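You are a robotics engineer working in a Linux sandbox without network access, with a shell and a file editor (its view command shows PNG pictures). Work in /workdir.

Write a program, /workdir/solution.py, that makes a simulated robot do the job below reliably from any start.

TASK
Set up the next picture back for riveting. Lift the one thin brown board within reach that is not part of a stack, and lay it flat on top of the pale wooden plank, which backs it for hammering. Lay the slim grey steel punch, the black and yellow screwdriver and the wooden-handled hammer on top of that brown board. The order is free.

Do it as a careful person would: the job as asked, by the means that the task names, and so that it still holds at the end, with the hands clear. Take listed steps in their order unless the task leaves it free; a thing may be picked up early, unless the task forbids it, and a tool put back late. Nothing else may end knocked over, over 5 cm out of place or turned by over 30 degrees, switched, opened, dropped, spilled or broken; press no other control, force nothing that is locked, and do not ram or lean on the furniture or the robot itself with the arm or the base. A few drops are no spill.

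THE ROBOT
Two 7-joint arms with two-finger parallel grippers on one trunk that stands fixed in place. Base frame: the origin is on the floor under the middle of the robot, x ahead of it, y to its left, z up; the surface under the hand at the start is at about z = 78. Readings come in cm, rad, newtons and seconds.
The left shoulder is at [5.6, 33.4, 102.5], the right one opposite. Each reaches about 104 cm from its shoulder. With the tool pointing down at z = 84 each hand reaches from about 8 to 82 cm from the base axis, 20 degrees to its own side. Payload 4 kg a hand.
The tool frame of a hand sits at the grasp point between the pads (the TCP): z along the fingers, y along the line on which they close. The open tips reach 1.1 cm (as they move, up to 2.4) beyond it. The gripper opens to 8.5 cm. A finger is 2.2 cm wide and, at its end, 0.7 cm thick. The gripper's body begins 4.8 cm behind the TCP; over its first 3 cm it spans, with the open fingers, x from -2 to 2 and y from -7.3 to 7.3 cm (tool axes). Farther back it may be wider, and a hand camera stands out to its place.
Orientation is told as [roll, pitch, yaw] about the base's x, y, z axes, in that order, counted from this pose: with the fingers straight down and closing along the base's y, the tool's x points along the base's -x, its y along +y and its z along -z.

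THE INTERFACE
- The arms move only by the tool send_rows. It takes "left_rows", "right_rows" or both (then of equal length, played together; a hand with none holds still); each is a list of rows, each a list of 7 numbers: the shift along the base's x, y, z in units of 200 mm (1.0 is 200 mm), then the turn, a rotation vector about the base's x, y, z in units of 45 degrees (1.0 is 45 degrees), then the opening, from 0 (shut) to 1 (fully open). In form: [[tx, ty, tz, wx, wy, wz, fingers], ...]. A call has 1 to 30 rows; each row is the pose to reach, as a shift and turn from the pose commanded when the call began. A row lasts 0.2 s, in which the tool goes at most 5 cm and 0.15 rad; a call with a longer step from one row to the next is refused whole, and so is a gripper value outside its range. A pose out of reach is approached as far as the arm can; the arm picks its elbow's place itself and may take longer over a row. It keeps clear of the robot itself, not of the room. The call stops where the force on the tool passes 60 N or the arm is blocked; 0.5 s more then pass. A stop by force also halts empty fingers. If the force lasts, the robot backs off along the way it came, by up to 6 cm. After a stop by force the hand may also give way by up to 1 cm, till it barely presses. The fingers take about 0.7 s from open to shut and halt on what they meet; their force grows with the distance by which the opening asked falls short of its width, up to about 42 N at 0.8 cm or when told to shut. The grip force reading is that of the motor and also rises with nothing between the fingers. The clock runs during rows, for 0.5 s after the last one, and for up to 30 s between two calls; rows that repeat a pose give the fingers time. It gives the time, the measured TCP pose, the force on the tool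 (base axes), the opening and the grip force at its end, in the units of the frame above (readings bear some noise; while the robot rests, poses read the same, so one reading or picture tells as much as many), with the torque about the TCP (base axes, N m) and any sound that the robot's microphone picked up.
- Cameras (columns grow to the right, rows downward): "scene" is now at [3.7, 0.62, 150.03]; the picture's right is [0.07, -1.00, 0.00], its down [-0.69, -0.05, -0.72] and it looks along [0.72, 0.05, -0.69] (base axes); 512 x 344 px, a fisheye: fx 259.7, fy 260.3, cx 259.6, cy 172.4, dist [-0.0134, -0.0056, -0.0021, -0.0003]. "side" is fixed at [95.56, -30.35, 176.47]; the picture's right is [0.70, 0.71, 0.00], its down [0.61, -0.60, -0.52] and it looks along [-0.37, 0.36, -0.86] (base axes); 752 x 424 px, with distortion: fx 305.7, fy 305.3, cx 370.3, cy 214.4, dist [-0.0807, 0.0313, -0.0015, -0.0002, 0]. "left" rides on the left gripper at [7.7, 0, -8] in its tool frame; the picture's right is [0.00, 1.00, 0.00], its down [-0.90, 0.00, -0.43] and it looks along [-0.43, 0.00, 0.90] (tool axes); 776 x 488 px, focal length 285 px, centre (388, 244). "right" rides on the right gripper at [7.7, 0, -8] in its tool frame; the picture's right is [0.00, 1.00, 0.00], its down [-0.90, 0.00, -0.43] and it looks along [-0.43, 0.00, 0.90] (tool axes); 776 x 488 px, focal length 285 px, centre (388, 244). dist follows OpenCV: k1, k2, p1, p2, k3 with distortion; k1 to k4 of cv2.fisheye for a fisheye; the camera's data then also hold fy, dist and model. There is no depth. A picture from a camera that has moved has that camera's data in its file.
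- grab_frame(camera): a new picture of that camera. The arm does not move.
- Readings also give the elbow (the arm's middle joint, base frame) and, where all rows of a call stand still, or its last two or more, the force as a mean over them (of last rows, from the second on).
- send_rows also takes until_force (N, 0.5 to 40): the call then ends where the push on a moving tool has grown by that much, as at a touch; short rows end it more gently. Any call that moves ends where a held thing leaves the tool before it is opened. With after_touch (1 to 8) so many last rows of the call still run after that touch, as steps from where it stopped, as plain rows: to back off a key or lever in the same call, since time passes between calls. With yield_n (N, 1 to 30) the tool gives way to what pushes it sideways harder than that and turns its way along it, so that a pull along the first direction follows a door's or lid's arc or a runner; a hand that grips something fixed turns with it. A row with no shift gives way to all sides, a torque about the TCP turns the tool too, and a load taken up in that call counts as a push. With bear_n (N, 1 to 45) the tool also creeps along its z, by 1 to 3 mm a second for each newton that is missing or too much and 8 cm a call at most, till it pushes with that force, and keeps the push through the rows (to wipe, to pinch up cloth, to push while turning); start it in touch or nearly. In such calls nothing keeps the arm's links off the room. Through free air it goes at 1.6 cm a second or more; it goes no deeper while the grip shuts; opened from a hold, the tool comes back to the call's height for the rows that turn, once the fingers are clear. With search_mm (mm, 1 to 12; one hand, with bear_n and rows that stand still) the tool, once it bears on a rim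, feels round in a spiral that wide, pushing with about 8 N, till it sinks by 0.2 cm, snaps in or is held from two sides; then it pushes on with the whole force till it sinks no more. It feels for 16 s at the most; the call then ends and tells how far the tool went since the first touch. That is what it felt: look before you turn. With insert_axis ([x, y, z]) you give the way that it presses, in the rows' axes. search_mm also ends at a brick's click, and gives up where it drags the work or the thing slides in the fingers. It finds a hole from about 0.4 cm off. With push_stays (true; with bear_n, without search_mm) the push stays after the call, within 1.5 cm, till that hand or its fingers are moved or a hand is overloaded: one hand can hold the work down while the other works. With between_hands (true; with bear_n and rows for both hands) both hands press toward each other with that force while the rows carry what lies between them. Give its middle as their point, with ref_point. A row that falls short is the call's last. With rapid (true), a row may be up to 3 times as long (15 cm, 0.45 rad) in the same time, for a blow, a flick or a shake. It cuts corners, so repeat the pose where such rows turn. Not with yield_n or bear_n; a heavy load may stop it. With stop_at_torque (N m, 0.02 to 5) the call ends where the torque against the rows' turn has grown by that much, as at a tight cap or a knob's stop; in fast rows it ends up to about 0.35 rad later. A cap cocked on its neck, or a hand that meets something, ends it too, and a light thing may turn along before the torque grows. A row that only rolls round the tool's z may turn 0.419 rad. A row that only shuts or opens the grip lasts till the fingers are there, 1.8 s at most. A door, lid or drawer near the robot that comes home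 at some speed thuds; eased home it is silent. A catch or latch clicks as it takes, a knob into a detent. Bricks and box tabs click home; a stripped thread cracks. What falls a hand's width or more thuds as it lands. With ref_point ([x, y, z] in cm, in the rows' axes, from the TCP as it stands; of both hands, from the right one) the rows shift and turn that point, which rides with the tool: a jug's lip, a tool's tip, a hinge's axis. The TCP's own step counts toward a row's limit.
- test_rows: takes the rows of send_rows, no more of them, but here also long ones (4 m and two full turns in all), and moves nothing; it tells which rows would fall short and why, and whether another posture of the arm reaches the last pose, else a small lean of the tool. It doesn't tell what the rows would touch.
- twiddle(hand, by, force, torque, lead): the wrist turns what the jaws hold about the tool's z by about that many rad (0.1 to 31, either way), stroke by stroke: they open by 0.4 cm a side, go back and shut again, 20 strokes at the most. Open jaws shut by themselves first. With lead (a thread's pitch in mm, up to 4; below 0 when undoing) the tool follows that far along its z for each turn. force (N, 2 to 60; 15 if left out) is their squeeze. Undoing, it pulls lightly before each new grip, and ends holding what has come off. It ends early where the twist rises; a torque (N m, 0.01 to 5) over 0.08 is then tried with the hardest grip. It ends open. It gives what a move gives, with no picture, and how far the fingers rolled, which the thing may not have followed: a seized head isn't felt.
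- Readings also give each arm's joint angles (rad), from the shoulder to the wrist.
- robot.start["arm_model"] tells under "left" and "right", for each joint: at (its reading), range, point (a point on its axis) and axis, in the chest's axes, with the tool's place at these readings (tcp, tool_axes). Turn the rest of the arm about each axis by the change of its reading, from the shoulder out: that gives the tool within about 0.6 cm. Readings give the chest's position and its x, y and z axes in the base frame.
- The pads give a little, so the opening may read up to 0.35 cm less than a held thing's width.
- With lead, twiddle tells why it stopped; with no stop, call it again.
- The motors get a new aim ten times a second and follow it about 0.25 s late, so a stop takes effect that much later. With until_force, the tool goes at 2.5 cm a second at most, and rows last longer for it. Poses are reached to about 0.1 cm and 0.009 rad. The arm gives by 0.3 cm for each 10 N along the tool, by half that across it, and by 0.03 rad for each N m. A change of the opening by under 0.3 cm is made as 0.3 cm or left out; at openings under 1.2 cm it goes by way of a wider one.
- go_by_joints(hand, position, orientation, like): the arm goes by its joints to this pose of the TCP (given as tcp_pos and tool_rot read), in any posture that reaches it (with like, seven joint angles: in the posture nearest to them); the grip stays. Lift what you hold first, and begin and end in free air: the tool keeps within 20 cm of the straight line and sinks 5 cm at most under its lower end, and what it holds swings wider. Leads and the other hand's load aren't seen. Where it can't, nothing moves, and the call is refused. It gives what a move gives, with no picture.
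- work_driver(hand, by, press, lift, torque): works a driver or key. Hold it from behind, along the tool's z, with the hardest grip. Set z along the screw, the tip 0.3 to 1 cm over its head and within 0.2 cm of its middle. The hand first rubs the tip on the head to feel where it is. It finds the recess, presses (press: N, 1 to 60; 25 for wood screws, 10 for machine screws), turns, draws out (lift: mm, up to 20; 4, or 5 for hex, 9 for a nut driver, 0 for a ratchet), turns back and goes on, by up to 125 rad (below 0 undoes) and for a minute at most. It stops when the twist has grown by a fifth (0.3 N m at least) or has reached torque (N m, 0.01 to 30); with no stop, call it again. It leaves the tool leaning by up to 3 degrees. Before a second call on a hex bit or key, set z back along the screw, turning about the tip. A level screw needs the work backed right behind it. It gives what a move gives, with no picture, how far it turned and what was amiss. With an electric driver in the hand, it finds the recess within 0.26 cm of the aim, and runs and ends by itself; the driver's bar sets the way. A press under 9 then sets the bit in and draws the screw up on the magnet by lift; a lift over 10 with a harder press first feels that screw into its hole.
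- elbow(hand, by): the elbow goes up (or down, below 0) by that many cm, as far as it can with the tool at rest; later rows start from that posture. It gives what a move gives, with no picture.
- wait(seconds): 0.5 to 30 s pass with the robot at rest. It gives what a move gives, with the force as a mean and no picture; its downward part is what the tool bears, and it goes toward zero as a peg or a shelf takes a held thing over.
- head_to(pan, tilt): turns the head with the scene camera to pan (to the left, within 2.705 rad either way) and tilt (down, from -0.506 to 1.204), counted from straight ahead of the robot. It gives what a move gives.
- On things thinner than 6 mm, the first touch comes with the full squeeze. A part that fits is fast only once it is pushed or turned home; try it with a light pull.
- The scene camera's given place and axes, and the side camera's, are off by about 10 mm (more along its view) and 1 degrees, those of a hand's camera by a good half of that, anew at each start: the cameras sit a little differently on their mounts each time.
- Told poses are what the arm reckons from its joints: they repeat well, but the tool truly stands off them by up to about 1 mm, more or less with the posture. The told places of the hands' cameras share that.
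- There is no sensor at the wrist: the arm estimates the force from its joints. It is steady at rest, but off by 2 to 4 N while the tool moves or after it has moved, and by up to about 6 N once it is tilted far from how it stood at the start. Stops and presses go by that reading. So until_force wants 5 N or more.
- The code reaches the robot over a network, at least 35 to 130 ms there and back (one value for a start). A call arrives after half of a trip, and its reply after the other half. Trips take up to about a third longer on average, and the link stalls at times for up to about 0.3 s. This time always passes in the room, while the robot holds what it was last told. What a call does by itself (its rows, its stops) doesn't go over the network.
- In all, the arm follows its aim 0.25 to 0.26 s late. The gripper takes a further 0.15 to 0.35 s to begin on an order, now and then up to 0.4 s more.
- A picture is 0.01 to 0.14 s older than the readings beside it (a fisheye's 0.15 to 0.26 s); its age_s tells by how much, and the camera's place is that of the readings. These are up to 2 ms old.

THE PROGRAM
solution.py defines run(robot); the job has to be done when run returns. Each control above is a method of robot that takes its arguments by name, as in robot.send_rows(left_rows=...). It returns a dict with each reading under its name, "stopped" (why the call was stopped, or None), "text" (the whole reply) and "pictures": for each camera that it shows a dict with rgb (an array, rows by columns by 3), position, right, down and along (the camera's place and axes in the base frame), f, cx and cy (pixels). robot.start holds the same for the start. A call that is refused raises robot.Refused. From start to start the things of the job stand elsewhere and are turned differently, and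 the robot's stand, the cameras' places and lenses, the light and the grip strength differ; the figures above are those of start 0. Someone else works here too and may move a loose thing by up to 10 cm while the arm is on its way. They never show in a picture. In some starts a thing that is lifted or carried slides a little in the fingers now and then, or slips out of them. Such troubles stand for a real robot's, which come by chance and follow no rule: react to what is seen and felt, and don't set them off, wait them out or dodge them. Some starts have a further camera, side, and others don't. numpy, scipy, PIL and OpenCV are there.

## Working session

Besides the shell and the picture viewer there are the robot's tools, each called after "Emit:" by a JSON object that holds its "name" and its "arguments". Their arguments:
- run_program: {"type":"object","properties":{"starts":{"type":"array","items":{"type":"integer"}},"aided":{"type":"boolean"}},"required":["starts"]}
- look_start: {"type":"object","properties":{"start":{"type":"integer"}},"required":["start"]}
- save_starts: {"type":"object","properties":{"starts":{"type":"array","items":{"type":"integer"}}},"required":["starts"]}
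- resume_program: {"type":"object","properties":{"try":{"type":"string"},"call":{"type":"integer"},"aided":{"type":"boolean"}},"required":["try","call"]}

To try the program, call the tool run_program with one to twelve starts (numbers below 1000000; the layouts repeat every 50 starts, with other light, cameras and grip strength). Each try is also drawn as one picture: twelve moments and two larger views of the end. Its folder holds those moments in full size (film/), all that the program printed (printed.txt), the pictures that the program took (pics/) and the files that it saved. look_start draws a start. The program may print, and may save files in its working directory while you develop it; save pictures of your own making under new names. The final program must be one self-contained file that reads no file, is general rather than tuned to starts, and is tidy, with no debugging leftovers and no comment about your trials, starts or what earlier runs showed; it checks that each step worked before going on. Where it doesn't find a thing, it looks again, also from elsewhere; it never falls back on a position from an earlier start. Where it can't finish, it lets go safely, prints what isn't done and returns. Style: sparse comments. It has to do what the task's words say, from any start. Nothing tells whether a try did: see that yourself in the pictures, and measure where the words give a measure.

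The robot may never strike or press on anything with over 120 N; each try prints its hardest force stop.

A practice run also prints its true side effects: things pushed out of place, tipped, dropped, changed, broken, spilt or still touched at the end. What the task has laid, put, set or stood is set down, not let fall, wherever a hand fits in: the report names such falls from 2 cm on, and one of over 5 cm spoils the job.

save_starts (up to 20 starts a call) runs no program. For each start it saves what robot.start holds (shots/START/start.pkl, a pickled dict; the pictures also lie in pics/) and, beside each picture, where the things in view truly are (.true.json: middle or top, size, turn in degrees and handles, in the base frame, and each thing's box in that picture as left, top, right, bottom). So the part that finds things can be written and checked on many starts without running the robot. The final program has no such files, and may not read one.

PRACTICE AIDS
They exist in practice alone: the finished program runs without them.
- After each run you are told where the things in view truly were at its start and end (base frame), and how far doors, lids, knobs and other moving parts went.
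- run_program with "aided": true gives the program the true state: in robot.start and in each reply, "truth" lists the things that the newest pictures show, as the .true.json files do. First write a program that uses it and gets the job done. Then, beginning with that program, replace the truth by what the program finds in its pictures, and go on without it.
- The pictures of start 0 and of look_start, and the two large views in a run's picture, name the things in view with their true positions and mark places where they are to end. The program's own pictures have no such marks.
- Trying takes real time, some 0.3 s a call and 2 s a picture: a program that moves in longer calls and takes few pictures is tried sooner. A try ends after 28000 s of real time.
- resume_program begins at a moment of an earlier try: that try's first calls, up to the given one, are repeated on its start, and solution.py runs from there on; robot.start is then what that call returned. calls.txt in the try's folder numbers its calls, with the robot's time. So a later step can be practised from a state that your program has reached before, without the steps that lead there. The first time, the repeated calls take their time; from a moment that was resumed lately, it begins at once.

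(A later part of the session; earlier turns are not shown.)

View /workdir/dev/a.png

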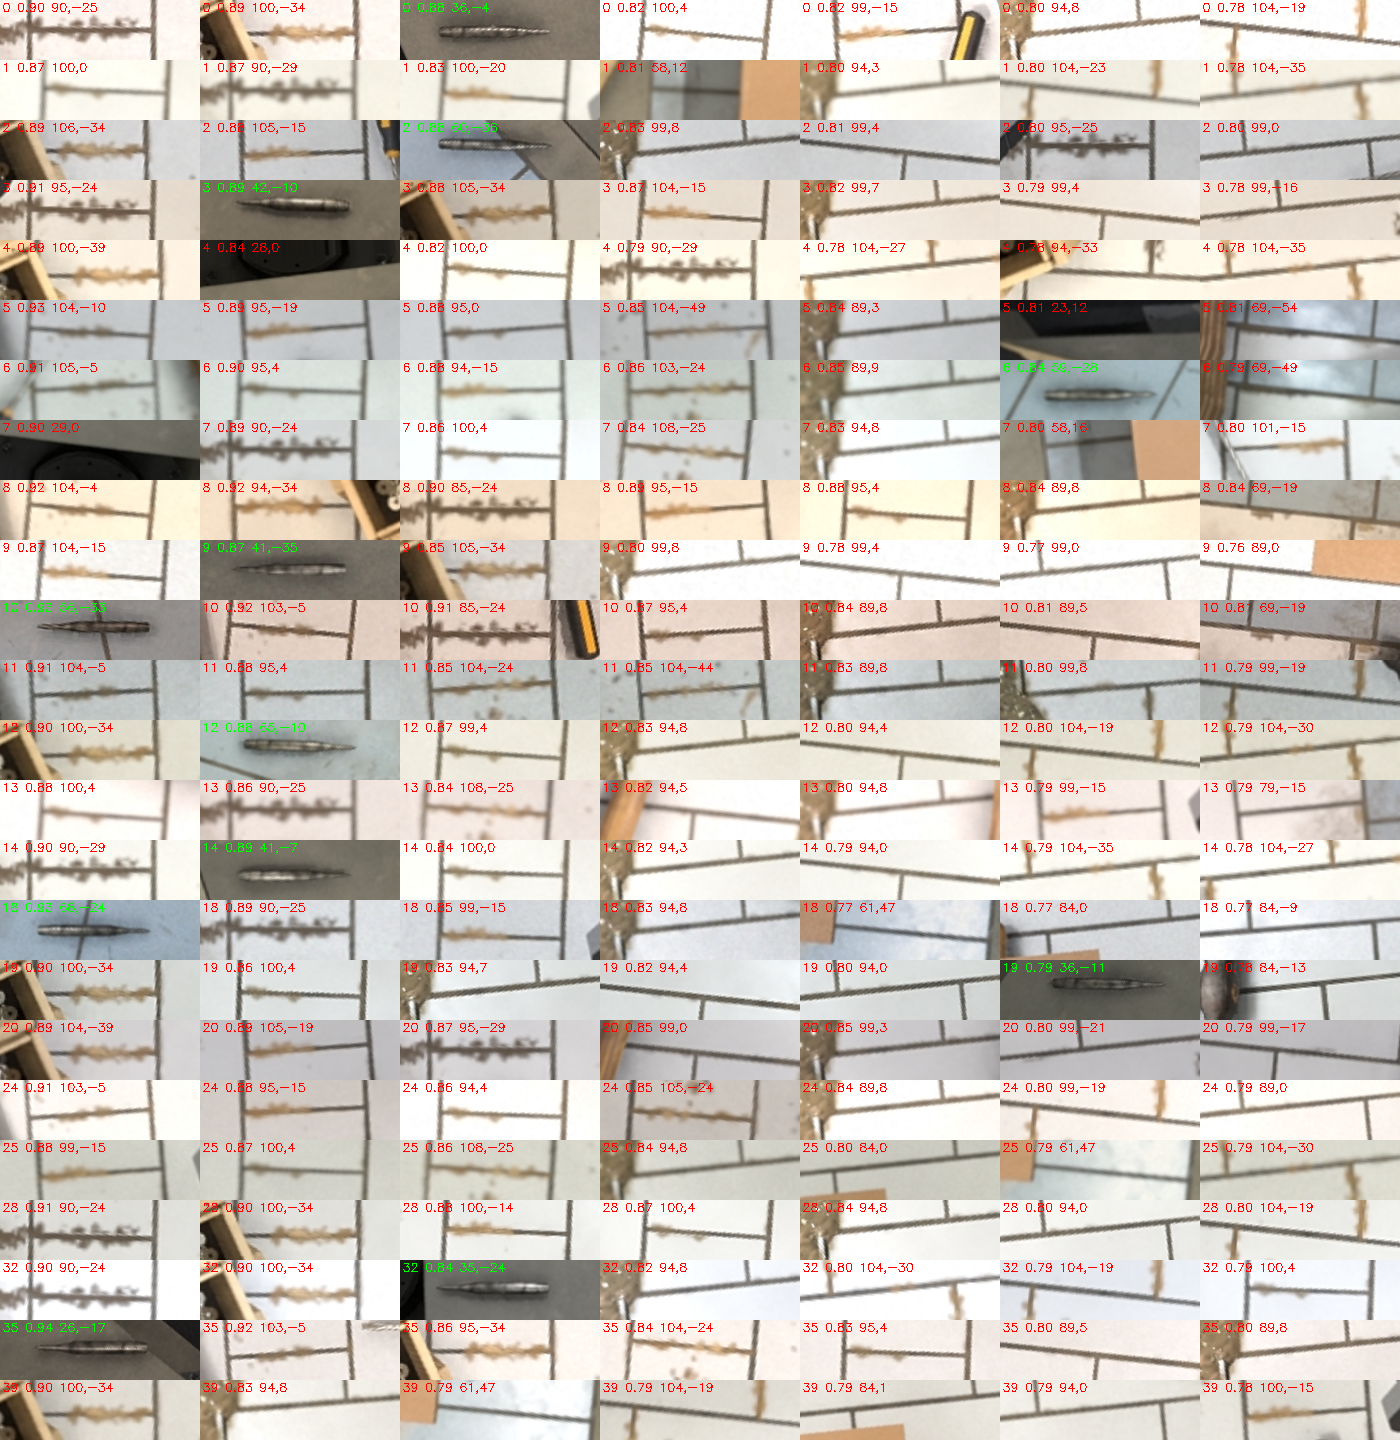

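```bash
cd /workdir/dev && ls -la && wc -l p*.py && cat p0_head.py p1_arm.py
```

```text
total 15556
drwxr-xr-x 2 agent agent    4096 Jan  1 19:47 .
drwxr-xr-x 7 agent agent    4096 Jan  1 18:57 ..
-rw-r--r-- 1 agent agent 2642259 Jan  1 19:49 a.png
-rw-r--r-- 1 agent agent 2069513 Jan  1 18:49 b.png
-rw-r--r-- 1 agent agent    2042 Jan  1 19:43 cal.pkl
-rw-r--r-- 1 agent agent     346 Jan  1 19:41 calall.py
-rw-r--r-- 1 agent agent    1608 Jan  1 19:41 common.py
-rw-r--r-- 1 agent agent    1494 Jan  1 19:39 cover.py
-rw-r--r-- 1 agent agent     968 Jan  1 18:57 e1.py
-rw-r--r-- 1 agent agent    1289 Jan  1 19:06 e2.py
-rw-r--r-- 1 agent agent     952 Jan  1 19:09 e3.py
-rw-r--r-- 1 agent agent    1101 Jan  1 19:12 e4.py
-rw-r--r-- 1 agent agent    2560 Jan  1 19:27 e5.py
-rw-r--r-- 1 agent agent    2382 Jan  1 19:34 e6.py
-rw-r--r-- 1 agent agent     697 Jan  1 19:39 e7.py
-rw-r--r-- 1 agent agent    2154 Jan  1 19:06 exp_lib.py
-rw-r--r-- 1 agent agent    2007 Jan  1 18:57 kin0.py
-rw-r--r-- 1 agent agent     638 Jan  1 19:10 mont.py
-rw-r--r-- 1 agent agent    4174 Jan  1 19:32 p0_head.py
-rw-r--r-- 1 agent agent    7249 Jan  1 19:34 p1_arm.py
-rw-r--r-- 1 agent agent    7441 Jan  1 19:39 p2_cam.py
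-rw-r--r-- 1 agent agent    1355 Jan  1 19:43 p3a_stereo.py
-rw-r--r-- 1 agent agent    5025 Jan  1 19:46 p3b_slab.py
-rw-r--r-- 1 agent agent    6527 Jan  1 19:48 p3c_tool.py
-rw-r--r-- 1 agent agent    9238 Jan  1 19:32 p4_plan.py
-rw-r--r-- 1 agent agent    3282 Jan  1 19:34 p5_move.py
-rw-r--r-- 1 agent agent    1604 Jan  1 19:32 plantest.py
-rw-r--r-- 1 agent agent    1284 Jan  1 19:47 punchtest.py
-rw-r--r-- 1 agent agent 3276366 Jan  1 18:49 scene_0.png
-rw-r--r-- 1 agent agent 3428181 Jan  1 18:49 scene_12.png
-rw-r--r-- 1 agent agent 3304859 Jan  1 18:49 scene_24.png
-rw-r--r-- 1 agent agent 1031044 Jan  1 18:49 scene_36.png
-rw-r--r-- 1 agent agent     985 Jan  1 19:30 shapes.py
-rw-r--r-- 1 agent agent     638 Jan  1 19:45 slabtest.py
-rw-r--r-- 1 agent agent     827 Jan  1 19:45 slabvis.py
-rw-r--r-- 1 agent agent     792 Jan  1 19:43 stest.py
-rw-r--r-- 1 agent agent     601 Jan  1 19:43 stest2.py
-rw-r--r-- 1 agent agent     987 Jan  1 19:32 stub.py
-rw-r--r-- 1 agent agent     277 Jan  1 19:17 table.py
-rw-r--r-- 1 agent agent    1071 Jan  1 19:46 tooltest.py
  136 p0_head.py
  140 p1_arm.py
  147 p2_cam.py
   21 p3a_stereo.py
   89 p3b_slab.py
  117 p3c_tool.py
  187 p4_plan.py
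   79 p5_move.py
   26 plantest.py
   20 punchtest.py
  962 total
"""Lay the loose brown board on the plank, then the punch, screwdriver and hammer on the board.

Lengths are in cm and angles in rad, in the robot's base frame.
"""
import functools
import itertools
from dataclasses import dataclass, replace

import cv2
import numpy as np
from scipy import ndimage
from scipy.optimize import least_squares
from scipy.spatial import cKDTree
from scipy.spatial.transform import Rotation

UP = np.array([0.0, 0.0, 1.0])
DOWN = np.diag([-1.0, 1.0, -1.0])
DEG = np.pi / 180
BENCH = 78.0
FULL_OPEN = 8.54
LAY_OPENING = 3.8


class Trouble(Exception):
    """A step did not work."""


# ---------------------------------------------------------------- geometry

def unit(v):
    return np.asarray(v, float) / np.linalg.norm(v)


def wrap(angle, period=2 * np.pi):
    return (angle + period / 2) % period - period / 2


def heading(angle):
    return np.array([np.cos(angle), np.sin(angle), 0.0])


def bearing(v):
    return np.arctan2(v[1], v[0])


def turn(rotvec):
    return cv2.Rodrigues(np.asarray(rotvec, float))[0]


def turn_of(matrix):
    return Rotation.from_matrix(matrix).as_rotvec()


def aim(azimuth, lean=0.0):
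    """Tool axes with level jaws: the camera stands out, and the fingers lean, toward the azimuth."""
    out = heading(azimuth)
    z = out * np.sin(lean) - UP * np.cos(lean)
    x = out * np.cos(lean) + UP * np.sin(lean)
    return np.column_stack([x, np.cross(z, x), z])


def sideways(azimuth, dip=0.0):
    """Tool axes with one jaw above the other, the fingers dipping toward the azimuth."""
    z = heading(azimuth) * np.cos(dip) - UP * np.sin(dip)
    x = unit(np.cross(z, UP))
    return np.column_stack([x, np.cross(z, x), z])


def straight(p0, r0, p1, r1, step=3.5, swing=0.12):
    w = turn_of(r1 @ r0.T)
    n = int(max(1, np.ceil(np.linalg.norm(p1 - p0) / step), np.ceil(np.linalg.norm(w) / swing)))
    return [(p0 + (p1 - p0) * i / n, turn(w * i / n) @ r0) for i in range(1, n + 1)]



def carried(balls, p, rot):
    """Balls (x, y, z, radius) of a local frame, placed at a pose."""
    return np.column_stack([p + balls[:, :3] @ rot.T, balls[:, 3]])


def chain(a, b, step=0.7):
    """Balls from ball a to ball b."""
    return np.linspace(a, b, int(np.linalg.norm(np.subtract(a, b)[:3]) / step) + 2)


# ---------------------------------------------------------------- the things

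SLABS = {"board": (45.0, 22.2, 0.3), "plank": (30.0, 20.0, 1.2)}


@dataclass(frozen=True)
class Tool:
    """A tool lying along its own x axis, heavy end first."""
    balls: np.ndarray
    grips: tuple
    thickness: float
    axis_height: float
    lane: float


TOOLS = {
    "hammer": Tool(np.vstack([chain((-10.5, -3.2, 1.2, 1.2), (-10.5, 3.2, 1.2, 1.2)),
                              chain((-9.0, 0, 1.2, 0.95), (10.4, 0, 1.0, 1.3))]), (-6.5, -5.0, -3.5), 2.0, 1.15, 4.8),
    "screwdriver": Tool(np.vstack([chain((-8.6, 0, 0.85, 0.85), (-3.4, 0, 0.85, 0.85)),
                                   chain((-2.2, 0, 0.8, 0.25), (9.2, 0, 0.7, 0.25))]), (-5.0, -6.2, -7.4), 1.7, 0.85, -6.0),
    "punch": Tool(chain((-4.1, 0, 0.45, 0.45), (4.2, 0, 0.45, 0.4)), (-0.8,), 0.9, 0.45, -1.8),
}


@dataclass(frozen=True)
class Thing:
    """A thing lying level; `at` is the middle of its outline, at the height of its underside."""
    name: str
    at: np.ndarray
    yaw: float

    @property
    def axes(self):
        return turn(UP * self.yaw)

    @property
    def top(self):
        return self.at[2] + SLABS[self.name][2]

    def balls(self):
        if self.name in TOOLS:
            return carried(TOOLS[self.name].balls, self.at, self.axes)
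        length, width, thickness = SLABS[self.name]
        u, v = np.meshgrid(np.linspace(-1, 1, 31) * length / 2, np.linspace(-1, 1, 15) * width / 2)
        half = np.full(u.size, thickness / 2)
        return carried(np.column_stack([u.ravel(), v.ravel(), half, half]), self.at, self.axes)

    def inset(self, points):
        """How far inside a slab's outline the points lie, seen from above."""
        local = (np.asarray(points)[..., :3] - self.at) @ self.axes
        return np.min(np.array(SLABS[self.name][:2]) / 2 - np.abs(local[..., :2]), axis=-1)

# ---------------------------------------------------------------- the arm

def tip_depth(width):
    """How far the finger tips reach beyond the TCP at this opening."""
    return np.sqrt(5.75 ** 2 - (3.7 - (FULL_OPEN - width) / 2) ** 2) - 3.3


@functools.lru_cache(None)
def hand_spheres(width):
    """The hand and wrist as spheres (x, y, z, radius) in the tool frame."""
    tip, half = tip_depth(width), width / 2
    knuckle = np.array([np.interp(width, [0, 4, FULL_OPEN], [5.5, 6.05, 6.2]),
                        np.interp(width, [0, 4, FULL_OPEN], [-6.35, -7.3, -8.7])])
    joint = np.array([half + 2.55, tip - 5.1])
    balls = []
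    for side in (-1, 1):
        for x in (-0.75, 0.75):
            balls += [(x, side * (half + 0.35), tip - d, 0.35) for d in (0.3, 1.2, 2.2, 3.3)]
            balls.append((x * 1.7, side * (half + 0.8), tip - 4.5, 0.7))
            for s in (0, 0.5, 1):
                y, z = joint + s * (knuckle - joint)
                balls.append((x, side * y, z, 0.7))
        balls.append((0, side * 2.4, -8.0, 2.3))
        balls.append((5.3, side * 2.6, -15.5, 2.4))
    balls += [(8.1, 0, -9.9, 2.0), (-4.0, 0, -10.1, 2.4), (0, 0, -31.0, 5.6)]
    balls += [(0, 0, z, 4.0) for z in (-13.0, -17.0, -21.0, -25.0)]
    return np.array(balls)


class Arm:
    def __init__(self, robot, hand):
        self.robot, self.hand = robot, hand
        model = robot.start["arm_model"][hand]
        chest = np.array(robot.start["chest axes"]).T
        origin = np.array(robot.start["chest position"])
        self.q0 = np.array(model["at"])
        self.low, self.high = np.array(model["range"]).T
        self.points = np.array(model["point"]) @ chest.T + origin
        self.axes = np.array([unit(a) for a in np.array(model["axis"]) @ chest.T])
        self.tcp0 = chest @ np.array(model["tcp"]) + origin
        self.tool0 = chest @ np.array(model["tool_axes"]).T
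        tcp, self.upright, joints, axes = self.forward(np.zeros(7))
        self.shoulder = np.array([joints[0, 0], joints[0, 1], joints[1, 2]])
        self.upper, self.fore, self.wrist = np.diff([joints[1, 2], joints[3, 2], joints[5, 2], tcp[2]])
        self.signs = np.sign(axes[:, 1] + axes[:, 2])
        self.width = robot.start[hand + "_grip_width"]
        self.note(robot.start)

    def forward(self, q):
        rot, shift, points, axes = np.eye(3), np.zeros(3), [], []
        for point, axis, angle in zip(self.points, self.axes, q - self.q0):
            points.append(rot @ point + shift)
            axes.append(rot @ axis)
            step = turn(axis * angle)
            shift = shift + rot @ (point - step @ point)
            rot = rot @ step
        return rot @ self.tcp0 + shift, rot @ self.tool0, np.array(points), np.array(axes)

    def posture(self, p, rot, like=None, slack=1.0):
        """Elbow-up joint angles for a pose, or None if it is not well within the joints' ranges."""
        to_wrist = p - self.wrist * rot[:, 2] - self.shoulder
        span = np.linalg.norm(to_wrist)
        if not 27.5 <= span <= self.upper + self.fore - slack:
            return None
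        bend = np.arccos((span ** 2 - self.upper ** 2 - self.fore ** 2) / (2 * self.upper * self.fore))
        swing = bearing(to_wrist)
        drop = np.arccos(to_wrist[2] / span) - np.arcsin(self.fore * np.sin(bend) / span)
        m = turn([0, -drop - bend, 0]) @ turn([0, 0, -swing]) @ rot @ self.upright.T
        roll = np.arctan2(m[1, 2], m[0, 2])
        total = np.arctan2(m[1, 0] - m[0, 1], m[0, 0] + m[1, 1])
        flex = np.arccos(np.clip(m[2, 2], -1, 1))
        options = [wrap(self.signs * [swing, drop, 0, bend, a, b, total - a])
                   for a, b in ((roll, flex), (roll + np.pi, -flex))]
        margin = np.array([0.2, 0.2, 0.2, 0, 0.3, 0.1, 0.2])
        options = [q for q in options if np.all((q > self.low + margin) & (q < self.high - margin))]
        like = np.array([0, 0, 0, 0, 0, 1.0, 0]) if like is None else like
        return min(options, key=lambda q: np.sum((q - like)[4:] ** 2 * [2, 2, 1]), default=None)

    def note(self, reply, goal=None):
        """Keep a reply's readings, and tell whether the hand arrived at the goal."""
        read = lambda name: np.array(reply[f"{self.hand}_{name}"])
        self.q, self.force, self.torque = read("joint angles"), read("wrist_force"), read("torque")
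        self.gap, self.stopped = float(read("grip_width")), reply.get("stopped")
        self.at = read("tcp_pos"), Rotation.from_euler("xyz", read("tool_rot")).as_matrix() @ DOWN
        self.p, self.rot = self.at
        if goal is None or self.stopped:
            return False
        if np.linalg.norm(goal[0] - self.p) > 0.7 or np.linalg.norm(turn_of(goal[1] @ self.rot.T)) > 0.07:
            return False
        self.p, self.rot = goal
        return True

    def play(self, poses, width=None, **options):
        if width is not None:
            self.width = width
        opening = float(np.clip(self.width / FULL_OPEN, 0, 1))
        for first in range(0, len(poses), 30):
            part = poses[first:first + 30]
            rows = [[*((p - self.p) / 20).tolist(), *(turn_of(r @ self.rot.T) / (45 * DEG)).tolist(), opening]
                    for p, r in part]
            if not self.note(self.robot.send_rows(**{self.hand + "_rows": rows}, **options), part[-1]):
                return False
        return True

    def line(self, p, rot=None, step=3.5, swing=0.12, **options):
        rot = self.rot if rot is None else rot
        return self.play(straight(self.p, self.rot, np.asarray(p, float), rot, step, swing), **options)

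    def grip(self, width):
        self.play([(self.p, self.rot)] * 3, width)

    def sweep(self, q, p, rot, lift=0.0):
        """Poses along an even turn of the joints from here to q, arched by `lift` and bent to end at the pose."""
        shares = np.linspace(0, 1, int(max(np.abs(q - self.q).max(), 3 * lift) / 0.02) + 3)
        arch = np.array([0, -self.signs[1] * lift, 0, 0, 0, 0, 0])
        raw = [self.forward(self.q + (q - self.q) * k + arch * np.sin(np.pi * k) ** 0.7)[:2] for k in shares]
        (p0, r0), (p1, r1) = raw[0], raw[-1]
        w0, w1 = turn_of(self.rot @ r0.T), turn_of(rot @ r1.T)
        fine = [(a + (self.p - p0) * (1 - k) + (p - p1) * k, turn(w0 * (1 - k) + w1 * k) @ r)
                for k, (a, r) in zip(shares, raw)]
        poses, last = [], fine[0]
        for before, (a, r) in zip(fine, fine[1:]):
            if np.linalg.norm(a - last[0]) > 4.0 or np.linalg.norm(turn_of(r @ last[1].T)) > 0.13:
                poses.append(before)
                last = before
        return poses + [(p, rot)]

    def settle(self, q, p, rot):
        """Take the planned posture, if the arm has picked another."""
        if np.abs(self.q - q)[:4].max() < 0.25 and np.linalg.norm(self.p - p) < 0.1:
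            return True
        angles = Rotation.from_matrix(rot @ DOWN).as_euler("xyz")
        try:
            reply = self.robot.go_by_joints(hand=self.hand, position=p.tolist(), orientation=angles.tolist(),
                                            like=q.tolist())
        except self.robot.Refused:
            return np.linalg.norm(self.p - p) < 0.1
        self.note(reply)
        return self.line(p, rot)
```

```bash
cd /workdir/dev && cat p2_cam.py p3a_stereo.py p3b_slab.py
```

```text
# ---------------------------------------------------------------- cameras

class Grid:
    """A top-down raster of the bench: rows run along x, columns along y."""

    def __init__(self, x0, x1, y0, y1, cell):
        self.x0, self.y0, self.cell = x0, y0, cell
        self.shape = int((x1 - x0) / cell), int((y1 - y0) / cell)

    @classmethod
    def around(cls, p, radius, cell):
        return cls(p[0] - radius, p[0] + radius, p[1] - radius, p[1] + radius, cell)

    def place(self, row, col, z):
        row, col = np.broadcast_arrays(row, col)
        return np.stack([self.x0 + row * self.cell, self.y0 + col * self.cell, np.full(row.shape, z)], -1)

    def points(self, z):
        return self.place(*np.indices(self.shape), z)

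    def index(self, p):
        p = np.asarray(p)
        return (np.clip(np.rint((p[..., 0] - self.x0) / self.cell).astype(int), 0, self.shape[0] - 1),
                np.clip(np.rint((p[..., 1] - self.y0) / self.cell).astype(int), 0, self.shape[1] - 1))


class View:
    """A picture with its camera's pose. `mount` corrects the told pose: a shift and a turn in camera axes."""

    def __init__(self, picture, mount=np.zeros(6), arm=None):
        self.rgb = np.ascontiguousarray(picture["rgb"])
        self.told = (np.array(picture["position"], float),
                     np.column_stack([picture[k] for k in ("right", "down", "along")]))
        self.focal = np.array([picture["f"], picture.get("fy", picture["f"])])
        self.centre = np.array([picture["cx"], picture["cy"]]) - 0.5
        self.fisheye = np.array(picture["dist"]) if picture.get("model") == "fisheye" else None
        self.hand = None if arm is None else (*arm.at, arm.gap)
        self.set_mount(mount)
        self.mask_hand()

    def set_mount(self, mount):
        self.eye = self.told[0] + self.told[1] @ mount[:3]
        self.axes = self.told[1] @ turn(mount[3:])

    def mask_hand(self):
        self.clear = np.zeros(self.rgb.shape[:2], np.uint8)
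        self.clear[3:-3, 3:-3] = 1
        if self.hand is not None:
            p, rot, gap = self.hand
            balls = hand_spheres(round(gap, 1))
            palm = np.array([(0, y, -6.5, 1.7) for y in (-2.5, 2.5)])
            parts = [palm]
            for side in (-1, 1):
                own = balls[(balls[:, 1] * side > 0) & (balls[:, 3] < 1)]
                parts += [own[own[:, 3] < 0.5], own[own[:, 3] > 0.5], own[np.abs(own[:, 2] + 2) < 1.5]]
            box = np.array(list(itertools.product((-1, 1), repeat=3)))
            for part in parts:
                corners = (part[:, None, :3] + box * (part[:, None, 3:] + 0.3)).reshape(-1, 3)
                pixels = np.clip(self.project(p + corners @ rot.T), -2000, 2000)
                cv2.fillConvexPoly(self.clear, cv2.convexHull(pixels.astype(np.int32)), 0)

    def project(self, points):
        c = (points - self.eye) @ self.axes
        if self.fisheye is None:
            return c[..., :2] / np.maximum(c[..., 2:], 1e-3) * self.focal + self.centre
        radius = np.maximum(np.linalg.norm(c[..., :2], axis=-1, keepdims=True), 1e-9)
        angle = np.arctan2(radius, c[..., 2:])
        return c[..., :2] / radius * angle * np.polyval([*self.fisheye[::-1], 1], angle ** 2) * self.focal + self.centre

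    def rays(self, pixels):
        xy = (np.asarray(pixels, float) - self.centre) / self.focal
        if self.fisheye is not None:
            radius = np.maximum(np.linalg.norm(xy, axis=-1, keepdims=True), 1e-9)
            angle = radius
            for _ in range(5):
                angle = radius / np.polyval([*self.fisheye[::-1], 1], angle ** 2)
            xy = xy / radius * np.tan(angle)
        return np.concatenate([xy, np.ones_like(xy[..., :1])], -1) @ self.axes.T

    def onto(self, pixels, z):
        rays = self.rays(pixels)
        return self.eye + rays * ((z - self.eye[2]) / rays[..., 2])[..., None]

    def sample(self, points, image=None):
        """The picture at a 2-D array of points, and whether each is in sight."""
        pixels = np.clip(self.project(points), -9, 2000).astype(np.float32)
        values = cv2.remap(self.rgb if image is None else image, pixels, None, cv2.INTER_LINEAR,
                           borderMode=cv2.BORDER_REPLICATE)
        return values, cv2.remap(self.clear, pixels, None, cv2.INTER_NEAREST) > 0

    def sharpness(self, points):
        """Pixels per cm of a level surface, in its most foreshortened direction."""
        away = points - self.eye
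        distance = np.linalg.norm(away, axis=-1)
        return self.focal[0] * np.abs(away[..., 2]) / distance / np.maximum(away @ self.axes[:, 2], 0.3 * distance)


def log_grey(rgb):
    return np.log(cv2.cvtColor(rgb, cv2.COLOR_RGB2GRAY).astype(np.float32) + 8)


def match_bench(a, b, z, grid, reach):
    """Pixel pairs of bench details that two views both show."""
    (ia, oka), (ib, okb) = (v.sample(grid.points(z)) for v in (a, b))
    ga, gb = (cv2.GaussianBlur(log_grey(i), (0, 0), 0.8) for i in (ia, ib))
    half, span = 11, int(reach / grid.cell)
    usable = oka & okb & (np.minimum(a.sharpness(grid.points(z)), b.sharpness(grid.points(z))) > 2.8)
    usable = cv2.erode(usable.astype(np.uint8), np.ones((2 * half + 5,) * 2), borderValue=0)
    rim = half + span + 1
    usable[:rim] = usable[-rim:] = usable[:, :rim] = usable[:, -rim:] = 0
    corners = cv2.goodFeaturesToTrack(ga, 120, 0.01, 14, mask=usable, blockSize=9)
    pairs = []
    for col, row in ([] if corners is None else corners[:, 0].astype(int)):
        patch = ga[row - half:row + half + 1, col - half:col + half + 1]
        fit = cv2.matchTemplate(gb[row - rim:row + rim + 1, col - rim:col + rim + 1], patch, cv2.TM_CCOEFF_NORMED)
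        i, j = np.unravel_index(fit.argmax(), fit.shape)
        if fit[i, j] < 0.8 or not (0 < i < len(fit) - 1 and 0 < j < len(fit) - 1):
            continue
        top = fit[i - 1:i + 2, j - 1:j + 2]
        slope = np.array([top[2, 1] - top[0, 1], top[1, 2] - top[1, 0]]) / 2
        mixed = (top[2, 2] + top[0, 0] - top[0, 2] - top[2, 0]) / 4
        bend = np.array([[top[2, 1] + top[0, 1] - 2 * top[1, 1], mixed], [mixed, top[1, 2] + top[1, 0] - 2 * top[1, 1]]])
        if np.linalg.eigvalsh(bend).max() < -0.012:
            shift = np.array([i, j]) - span - 1 - np.clip(np.linalg.solve(bend, slope), -1, 1)
            pairs.append([a.project(grid.place(row, col, z)), b.project(grid.place(row + shift[0], col + shift[1], z))])
    return np.array(pairs).reshape(-1, 2, 2)


def calibrate(views):
    """The hand camera's mounting error that makes the views agree on the bench."""
    grid, mount = Grid(22, 112, -56, 64, 0.15), np.zeros(6)
    spread = np.array([0.6, 0.6, 0.6, 0.012, 0.012, 0.012])
    for reach, tolerances in ((3.6, (1.0, 0.4, 0.15)), (0.6, (0.1, 0.05))):
        matches = [(a, b, match_bench(a, b, BENCH, grid, reach)) for a, b in itertools.combinations(views, 2)]

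        def misfit(mount, tolerance):
            for view in views:
                view.set_mount(mount)
            gaps = np.concatenate([np.linalg.norm(a.onto(m[:, 0], BENCH) - b.onto(m[:, 1], BENCH), axis=1)
                                   for a, b, m in matches])
            return np.r_[np.sqrt(np.log1p((gaps / tolerance) ** 2)), mount / spread]

        for tolerance in tolerances:
            mount = least_squares(misfit, mount, x_scale=spread, args=(tolerance,), max_nfev=40).x
        misfit(mount, 1.0)
    return mount


def raised_points(a, b, cell=0.15, radius=42.0):
    """Points above the bench, from two views a short level step apart."""
    step = b.eye - a.eye
    axes = turn(UP * bearing(step))
    middle = a.onto(a.centre - [0, 60], BENCH) + step / 2
    ticks = np.arange(-radius, radius, cell)
    flat = np.stack(np.meshgrid(ticks, ticks), -1) @ axes[:, :2].T + middle * [1, 1, 0] + UP * BENCH
    (ia, oka), (ib, okb) = a.sample(flat), b.sample(flat)
    ga, gb = (cv2.GaussianBlur(log_grey(i), (0, 0), 0.7) for i in (ia, ib))
    gb += np.median((ga - gb)[oka & okb])
    matcher = cv2.StereoSGBM_create(-6, 48, 5, 200, 2400, 1, 31, 12, 60, 1, cv2.StereoSGBM_MODE_HH4)
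    shift = matcher.compute(*(np.uint8(np.clip((g - 2.2) * 75, 0, 255)) for g in (ga, gb))).astype(np.float32) / 16
    row, col = np.indices(ga.shape, np.float32)
    unlike = lambda other: cv2.blur(cv2.Sobel(ga - other, -1, 1, 0) ** 2, (7, 7))
    sound = (unlike(gb) > 4 * unlike(cv2.remap(gb, col - shift, row, cv2.INTER_LINEAR)) + 0.02) & (shift > 0)
    visible = oka & okb & (cv2.remap(okb.astype(np.uint8), col - shift, row, cv2.INTER_NEAREST) > 0)
    sound &= ndimage.binary_erosion(visible, iterations=4) & (a.sharpness(flat) > 3.2)
    share = shift[sound] * cell / (shift[sound] * cell + np.linalg.norm(step))
    return flat[sound] + (a.eye - flat[sound]) * share[:, None]


# ---------------------------------------------------------------- finding the board and the plank

def warmth(rgb):
    red, blue = rgb[..., 0].astype(np.float32), rgb[..., 2].astype(np.float32)
    return (red - blue) / (red + blue + 30)


def guess_slabs(name, views, heights):
    """Rough places of evenly warm-coloured rectangles of this slab's size, best first."""
    grid, (length, width, thickness) = Grid(10, 110, -50, 80, 1.0), SLABS[name]
    neutral = np.percentile(np.concatenate([warmth(v.rgb)[v.clear > 0][::50] for v in views]), 30)
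    masks = []
    for view in views:
        grey = log_grey(view.rgb)
        rough = cv2.blur(np.abs(cv2.GaussianBlur(grey, (0, 0), 1.3) - cv2.GaussianBlur(grey, (0, 0), 3)), (7, 7))
        plain = rough < (0.009 if name == "board" else 0.03)
        masks.append(np.float32((warmth(cv2.blur(view.rgb, (5, 5))) > neutral + 0.1) & plain) * 2 - 1)
    offsets, guesses = Grid(-30, 31, -30, 31, 1.0).points(0.0), []
    for z in heights:
        points = grid.points(z + thickness)
        votes = [(value, ok * view.sharpness(points) ** 3) for view, mask in zip(views, masks)
                 for value, ok in [view.sample(points, mask)]]
        vote = np.float32(sum(v * w for v, w in votes) / (sum(w for _, w in votes) + 10))
        for yaw in np.arange(0, 180, 5) * DEG:
            inset = Thing(name, np.zeros(3), yaw).inset(offsets)
            inside, ring = inset > 0, (inset < 0) & (inset > -3)
            score = cv2.filter2D(vote, -1, np.float32(inside / inside.sum() - ring / ring.sum()),
                                 borderType=cv2.BORDER_CONSTANT)
            row, col = np.unravel_index(score.argmax(), score.shape)
            guesses.append((score[row, col], Thing(name, grid.place(row, col, z), yaw)))
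    return sorted(guesses, key=lambda g: -g[0])


def outline(name):
    """Points along a slab's top edge in its own frame, and their outward normals."""
    length, width, thickness = SLABS[name]
    points, normals = [], []
    for normal, reach, span in ((0, length, width), (np.pi, length, width), (np.pi / 2, width, length),
                                (-np.pi / 2, width, length)):
        for s in np.arange(1.5 - span / 2, span / 2 - 1, 1.2):
            points.append(heading(normal) * reach / 2 + heading(normal + np.pi / 2) * s + UP * thickness)
            normals.append(heading(normal))
    return np.array(points), np.array(normals)


def edge_marks(view, name, at, axes, reach):
    """Where a picture shows a slab's edges near the supposed ones: (index, point, pixel, image normal)."""
    points, normals = outline(name)
    world, outward = at + points @ axes.T, normals @ axes.T
    pixels = view.project(world)
    run = view.project(world + np.cross(axes[:, 2], outward) * 0.2) - pixels
    across = run[:, ::-1] * [1, -1] / np.maximum(np.linalg.norm(run, axis=1, keepdims=True), 1e-9)
    scale = np.sum((view.project(world + outward * 0.2) - pixels) * across, axis=1) / 0.2
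    across *= np.sign(scale)[:, None]
    steps = np.linspace(-1, 1, 61) * np.clip(np.abs(scale) * reach + 2, 3, 30)[:, None]
    probe = np.clip(pixels[:, None] + across[:, None] * steps[..., None], -9, 2000).astype(np.float32)
    red = cv2.GaussianBlur(np.float32(view.rgb @ [1.0, 0.0, -0.8]), (0, 0), 1.2)
    inner, outer = (cv2.remap(red, probe + np.float32(across[:, None] * k), None, cv2.INTER_LINEAR) for k in (-1, 1))
    fall = ndimage.gaussian_filter1d(inner - outer, 1.5, axis=1)
    best = fall.argmax(axis=1)
    index = np.arange(len(points))
    found = (cv2.remap(view.clear, probe, None, cv2.INTER_NEAREST).all(axis=1) & (fall[index, best] > 5)
             & (best > 1) & (best < 59) & (np.abs(scale) > 0.8))
    return index[found], points[found], probe[index, best][found], across[found]


def edge_errors(view, marks, at, axes):
    _, points, pixels, across = marks
    return np.sum((view.project(at + points @ axes.T) - pixels) * across, axis=1)


def softened(errors):
    return np.sign(errors) * np.sqrt(np.log1p(errors ** 2))


def fit_slab(slab, views, free_height=False, reaches=(2.5, 1.2, 0.5)):
    """Fit a slab to its edges. Returns it, the share of its outline that was confirmed, and its tilt."""
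    spread = np.array([3, 3, 2, 0.05, 0.05, 0.1]) * (1 if free_height else np.array([1, 1, 1e-3, 1e-3, 1e-3, 1]))
    pose = lambda x: (slab.at + x[:3], turn([x[3], x[4], 0]) @ turn(UP * (slab.yaw + x[5])))
    x = np.zeros(6)
    for reach in reaches:
        marks = [edge_marks(view, slab.name, *pose(x), reach) for view in views]
        errors = lambda x: np.concatenate([edge_errors(v, m, *pose(x)) for v, m in zip(views, marks)])
        x = least_squares(lambda x: np.r_[softened(errors(x) / (1.5 * reach)), x / spread], x, x_scale=spread,
                          max_nfev=25).x
    confirmed = np.unique(np.concatenate([m[0] for m in marks])[np.abs(errors(x)) < 1.3])
    return Thing(slab.name, slab.at + x[:3], slab.yaw + x[5]), len(confirmed) / len(outline(slab.name)[0]), np.hypot(*x[3:5])
```

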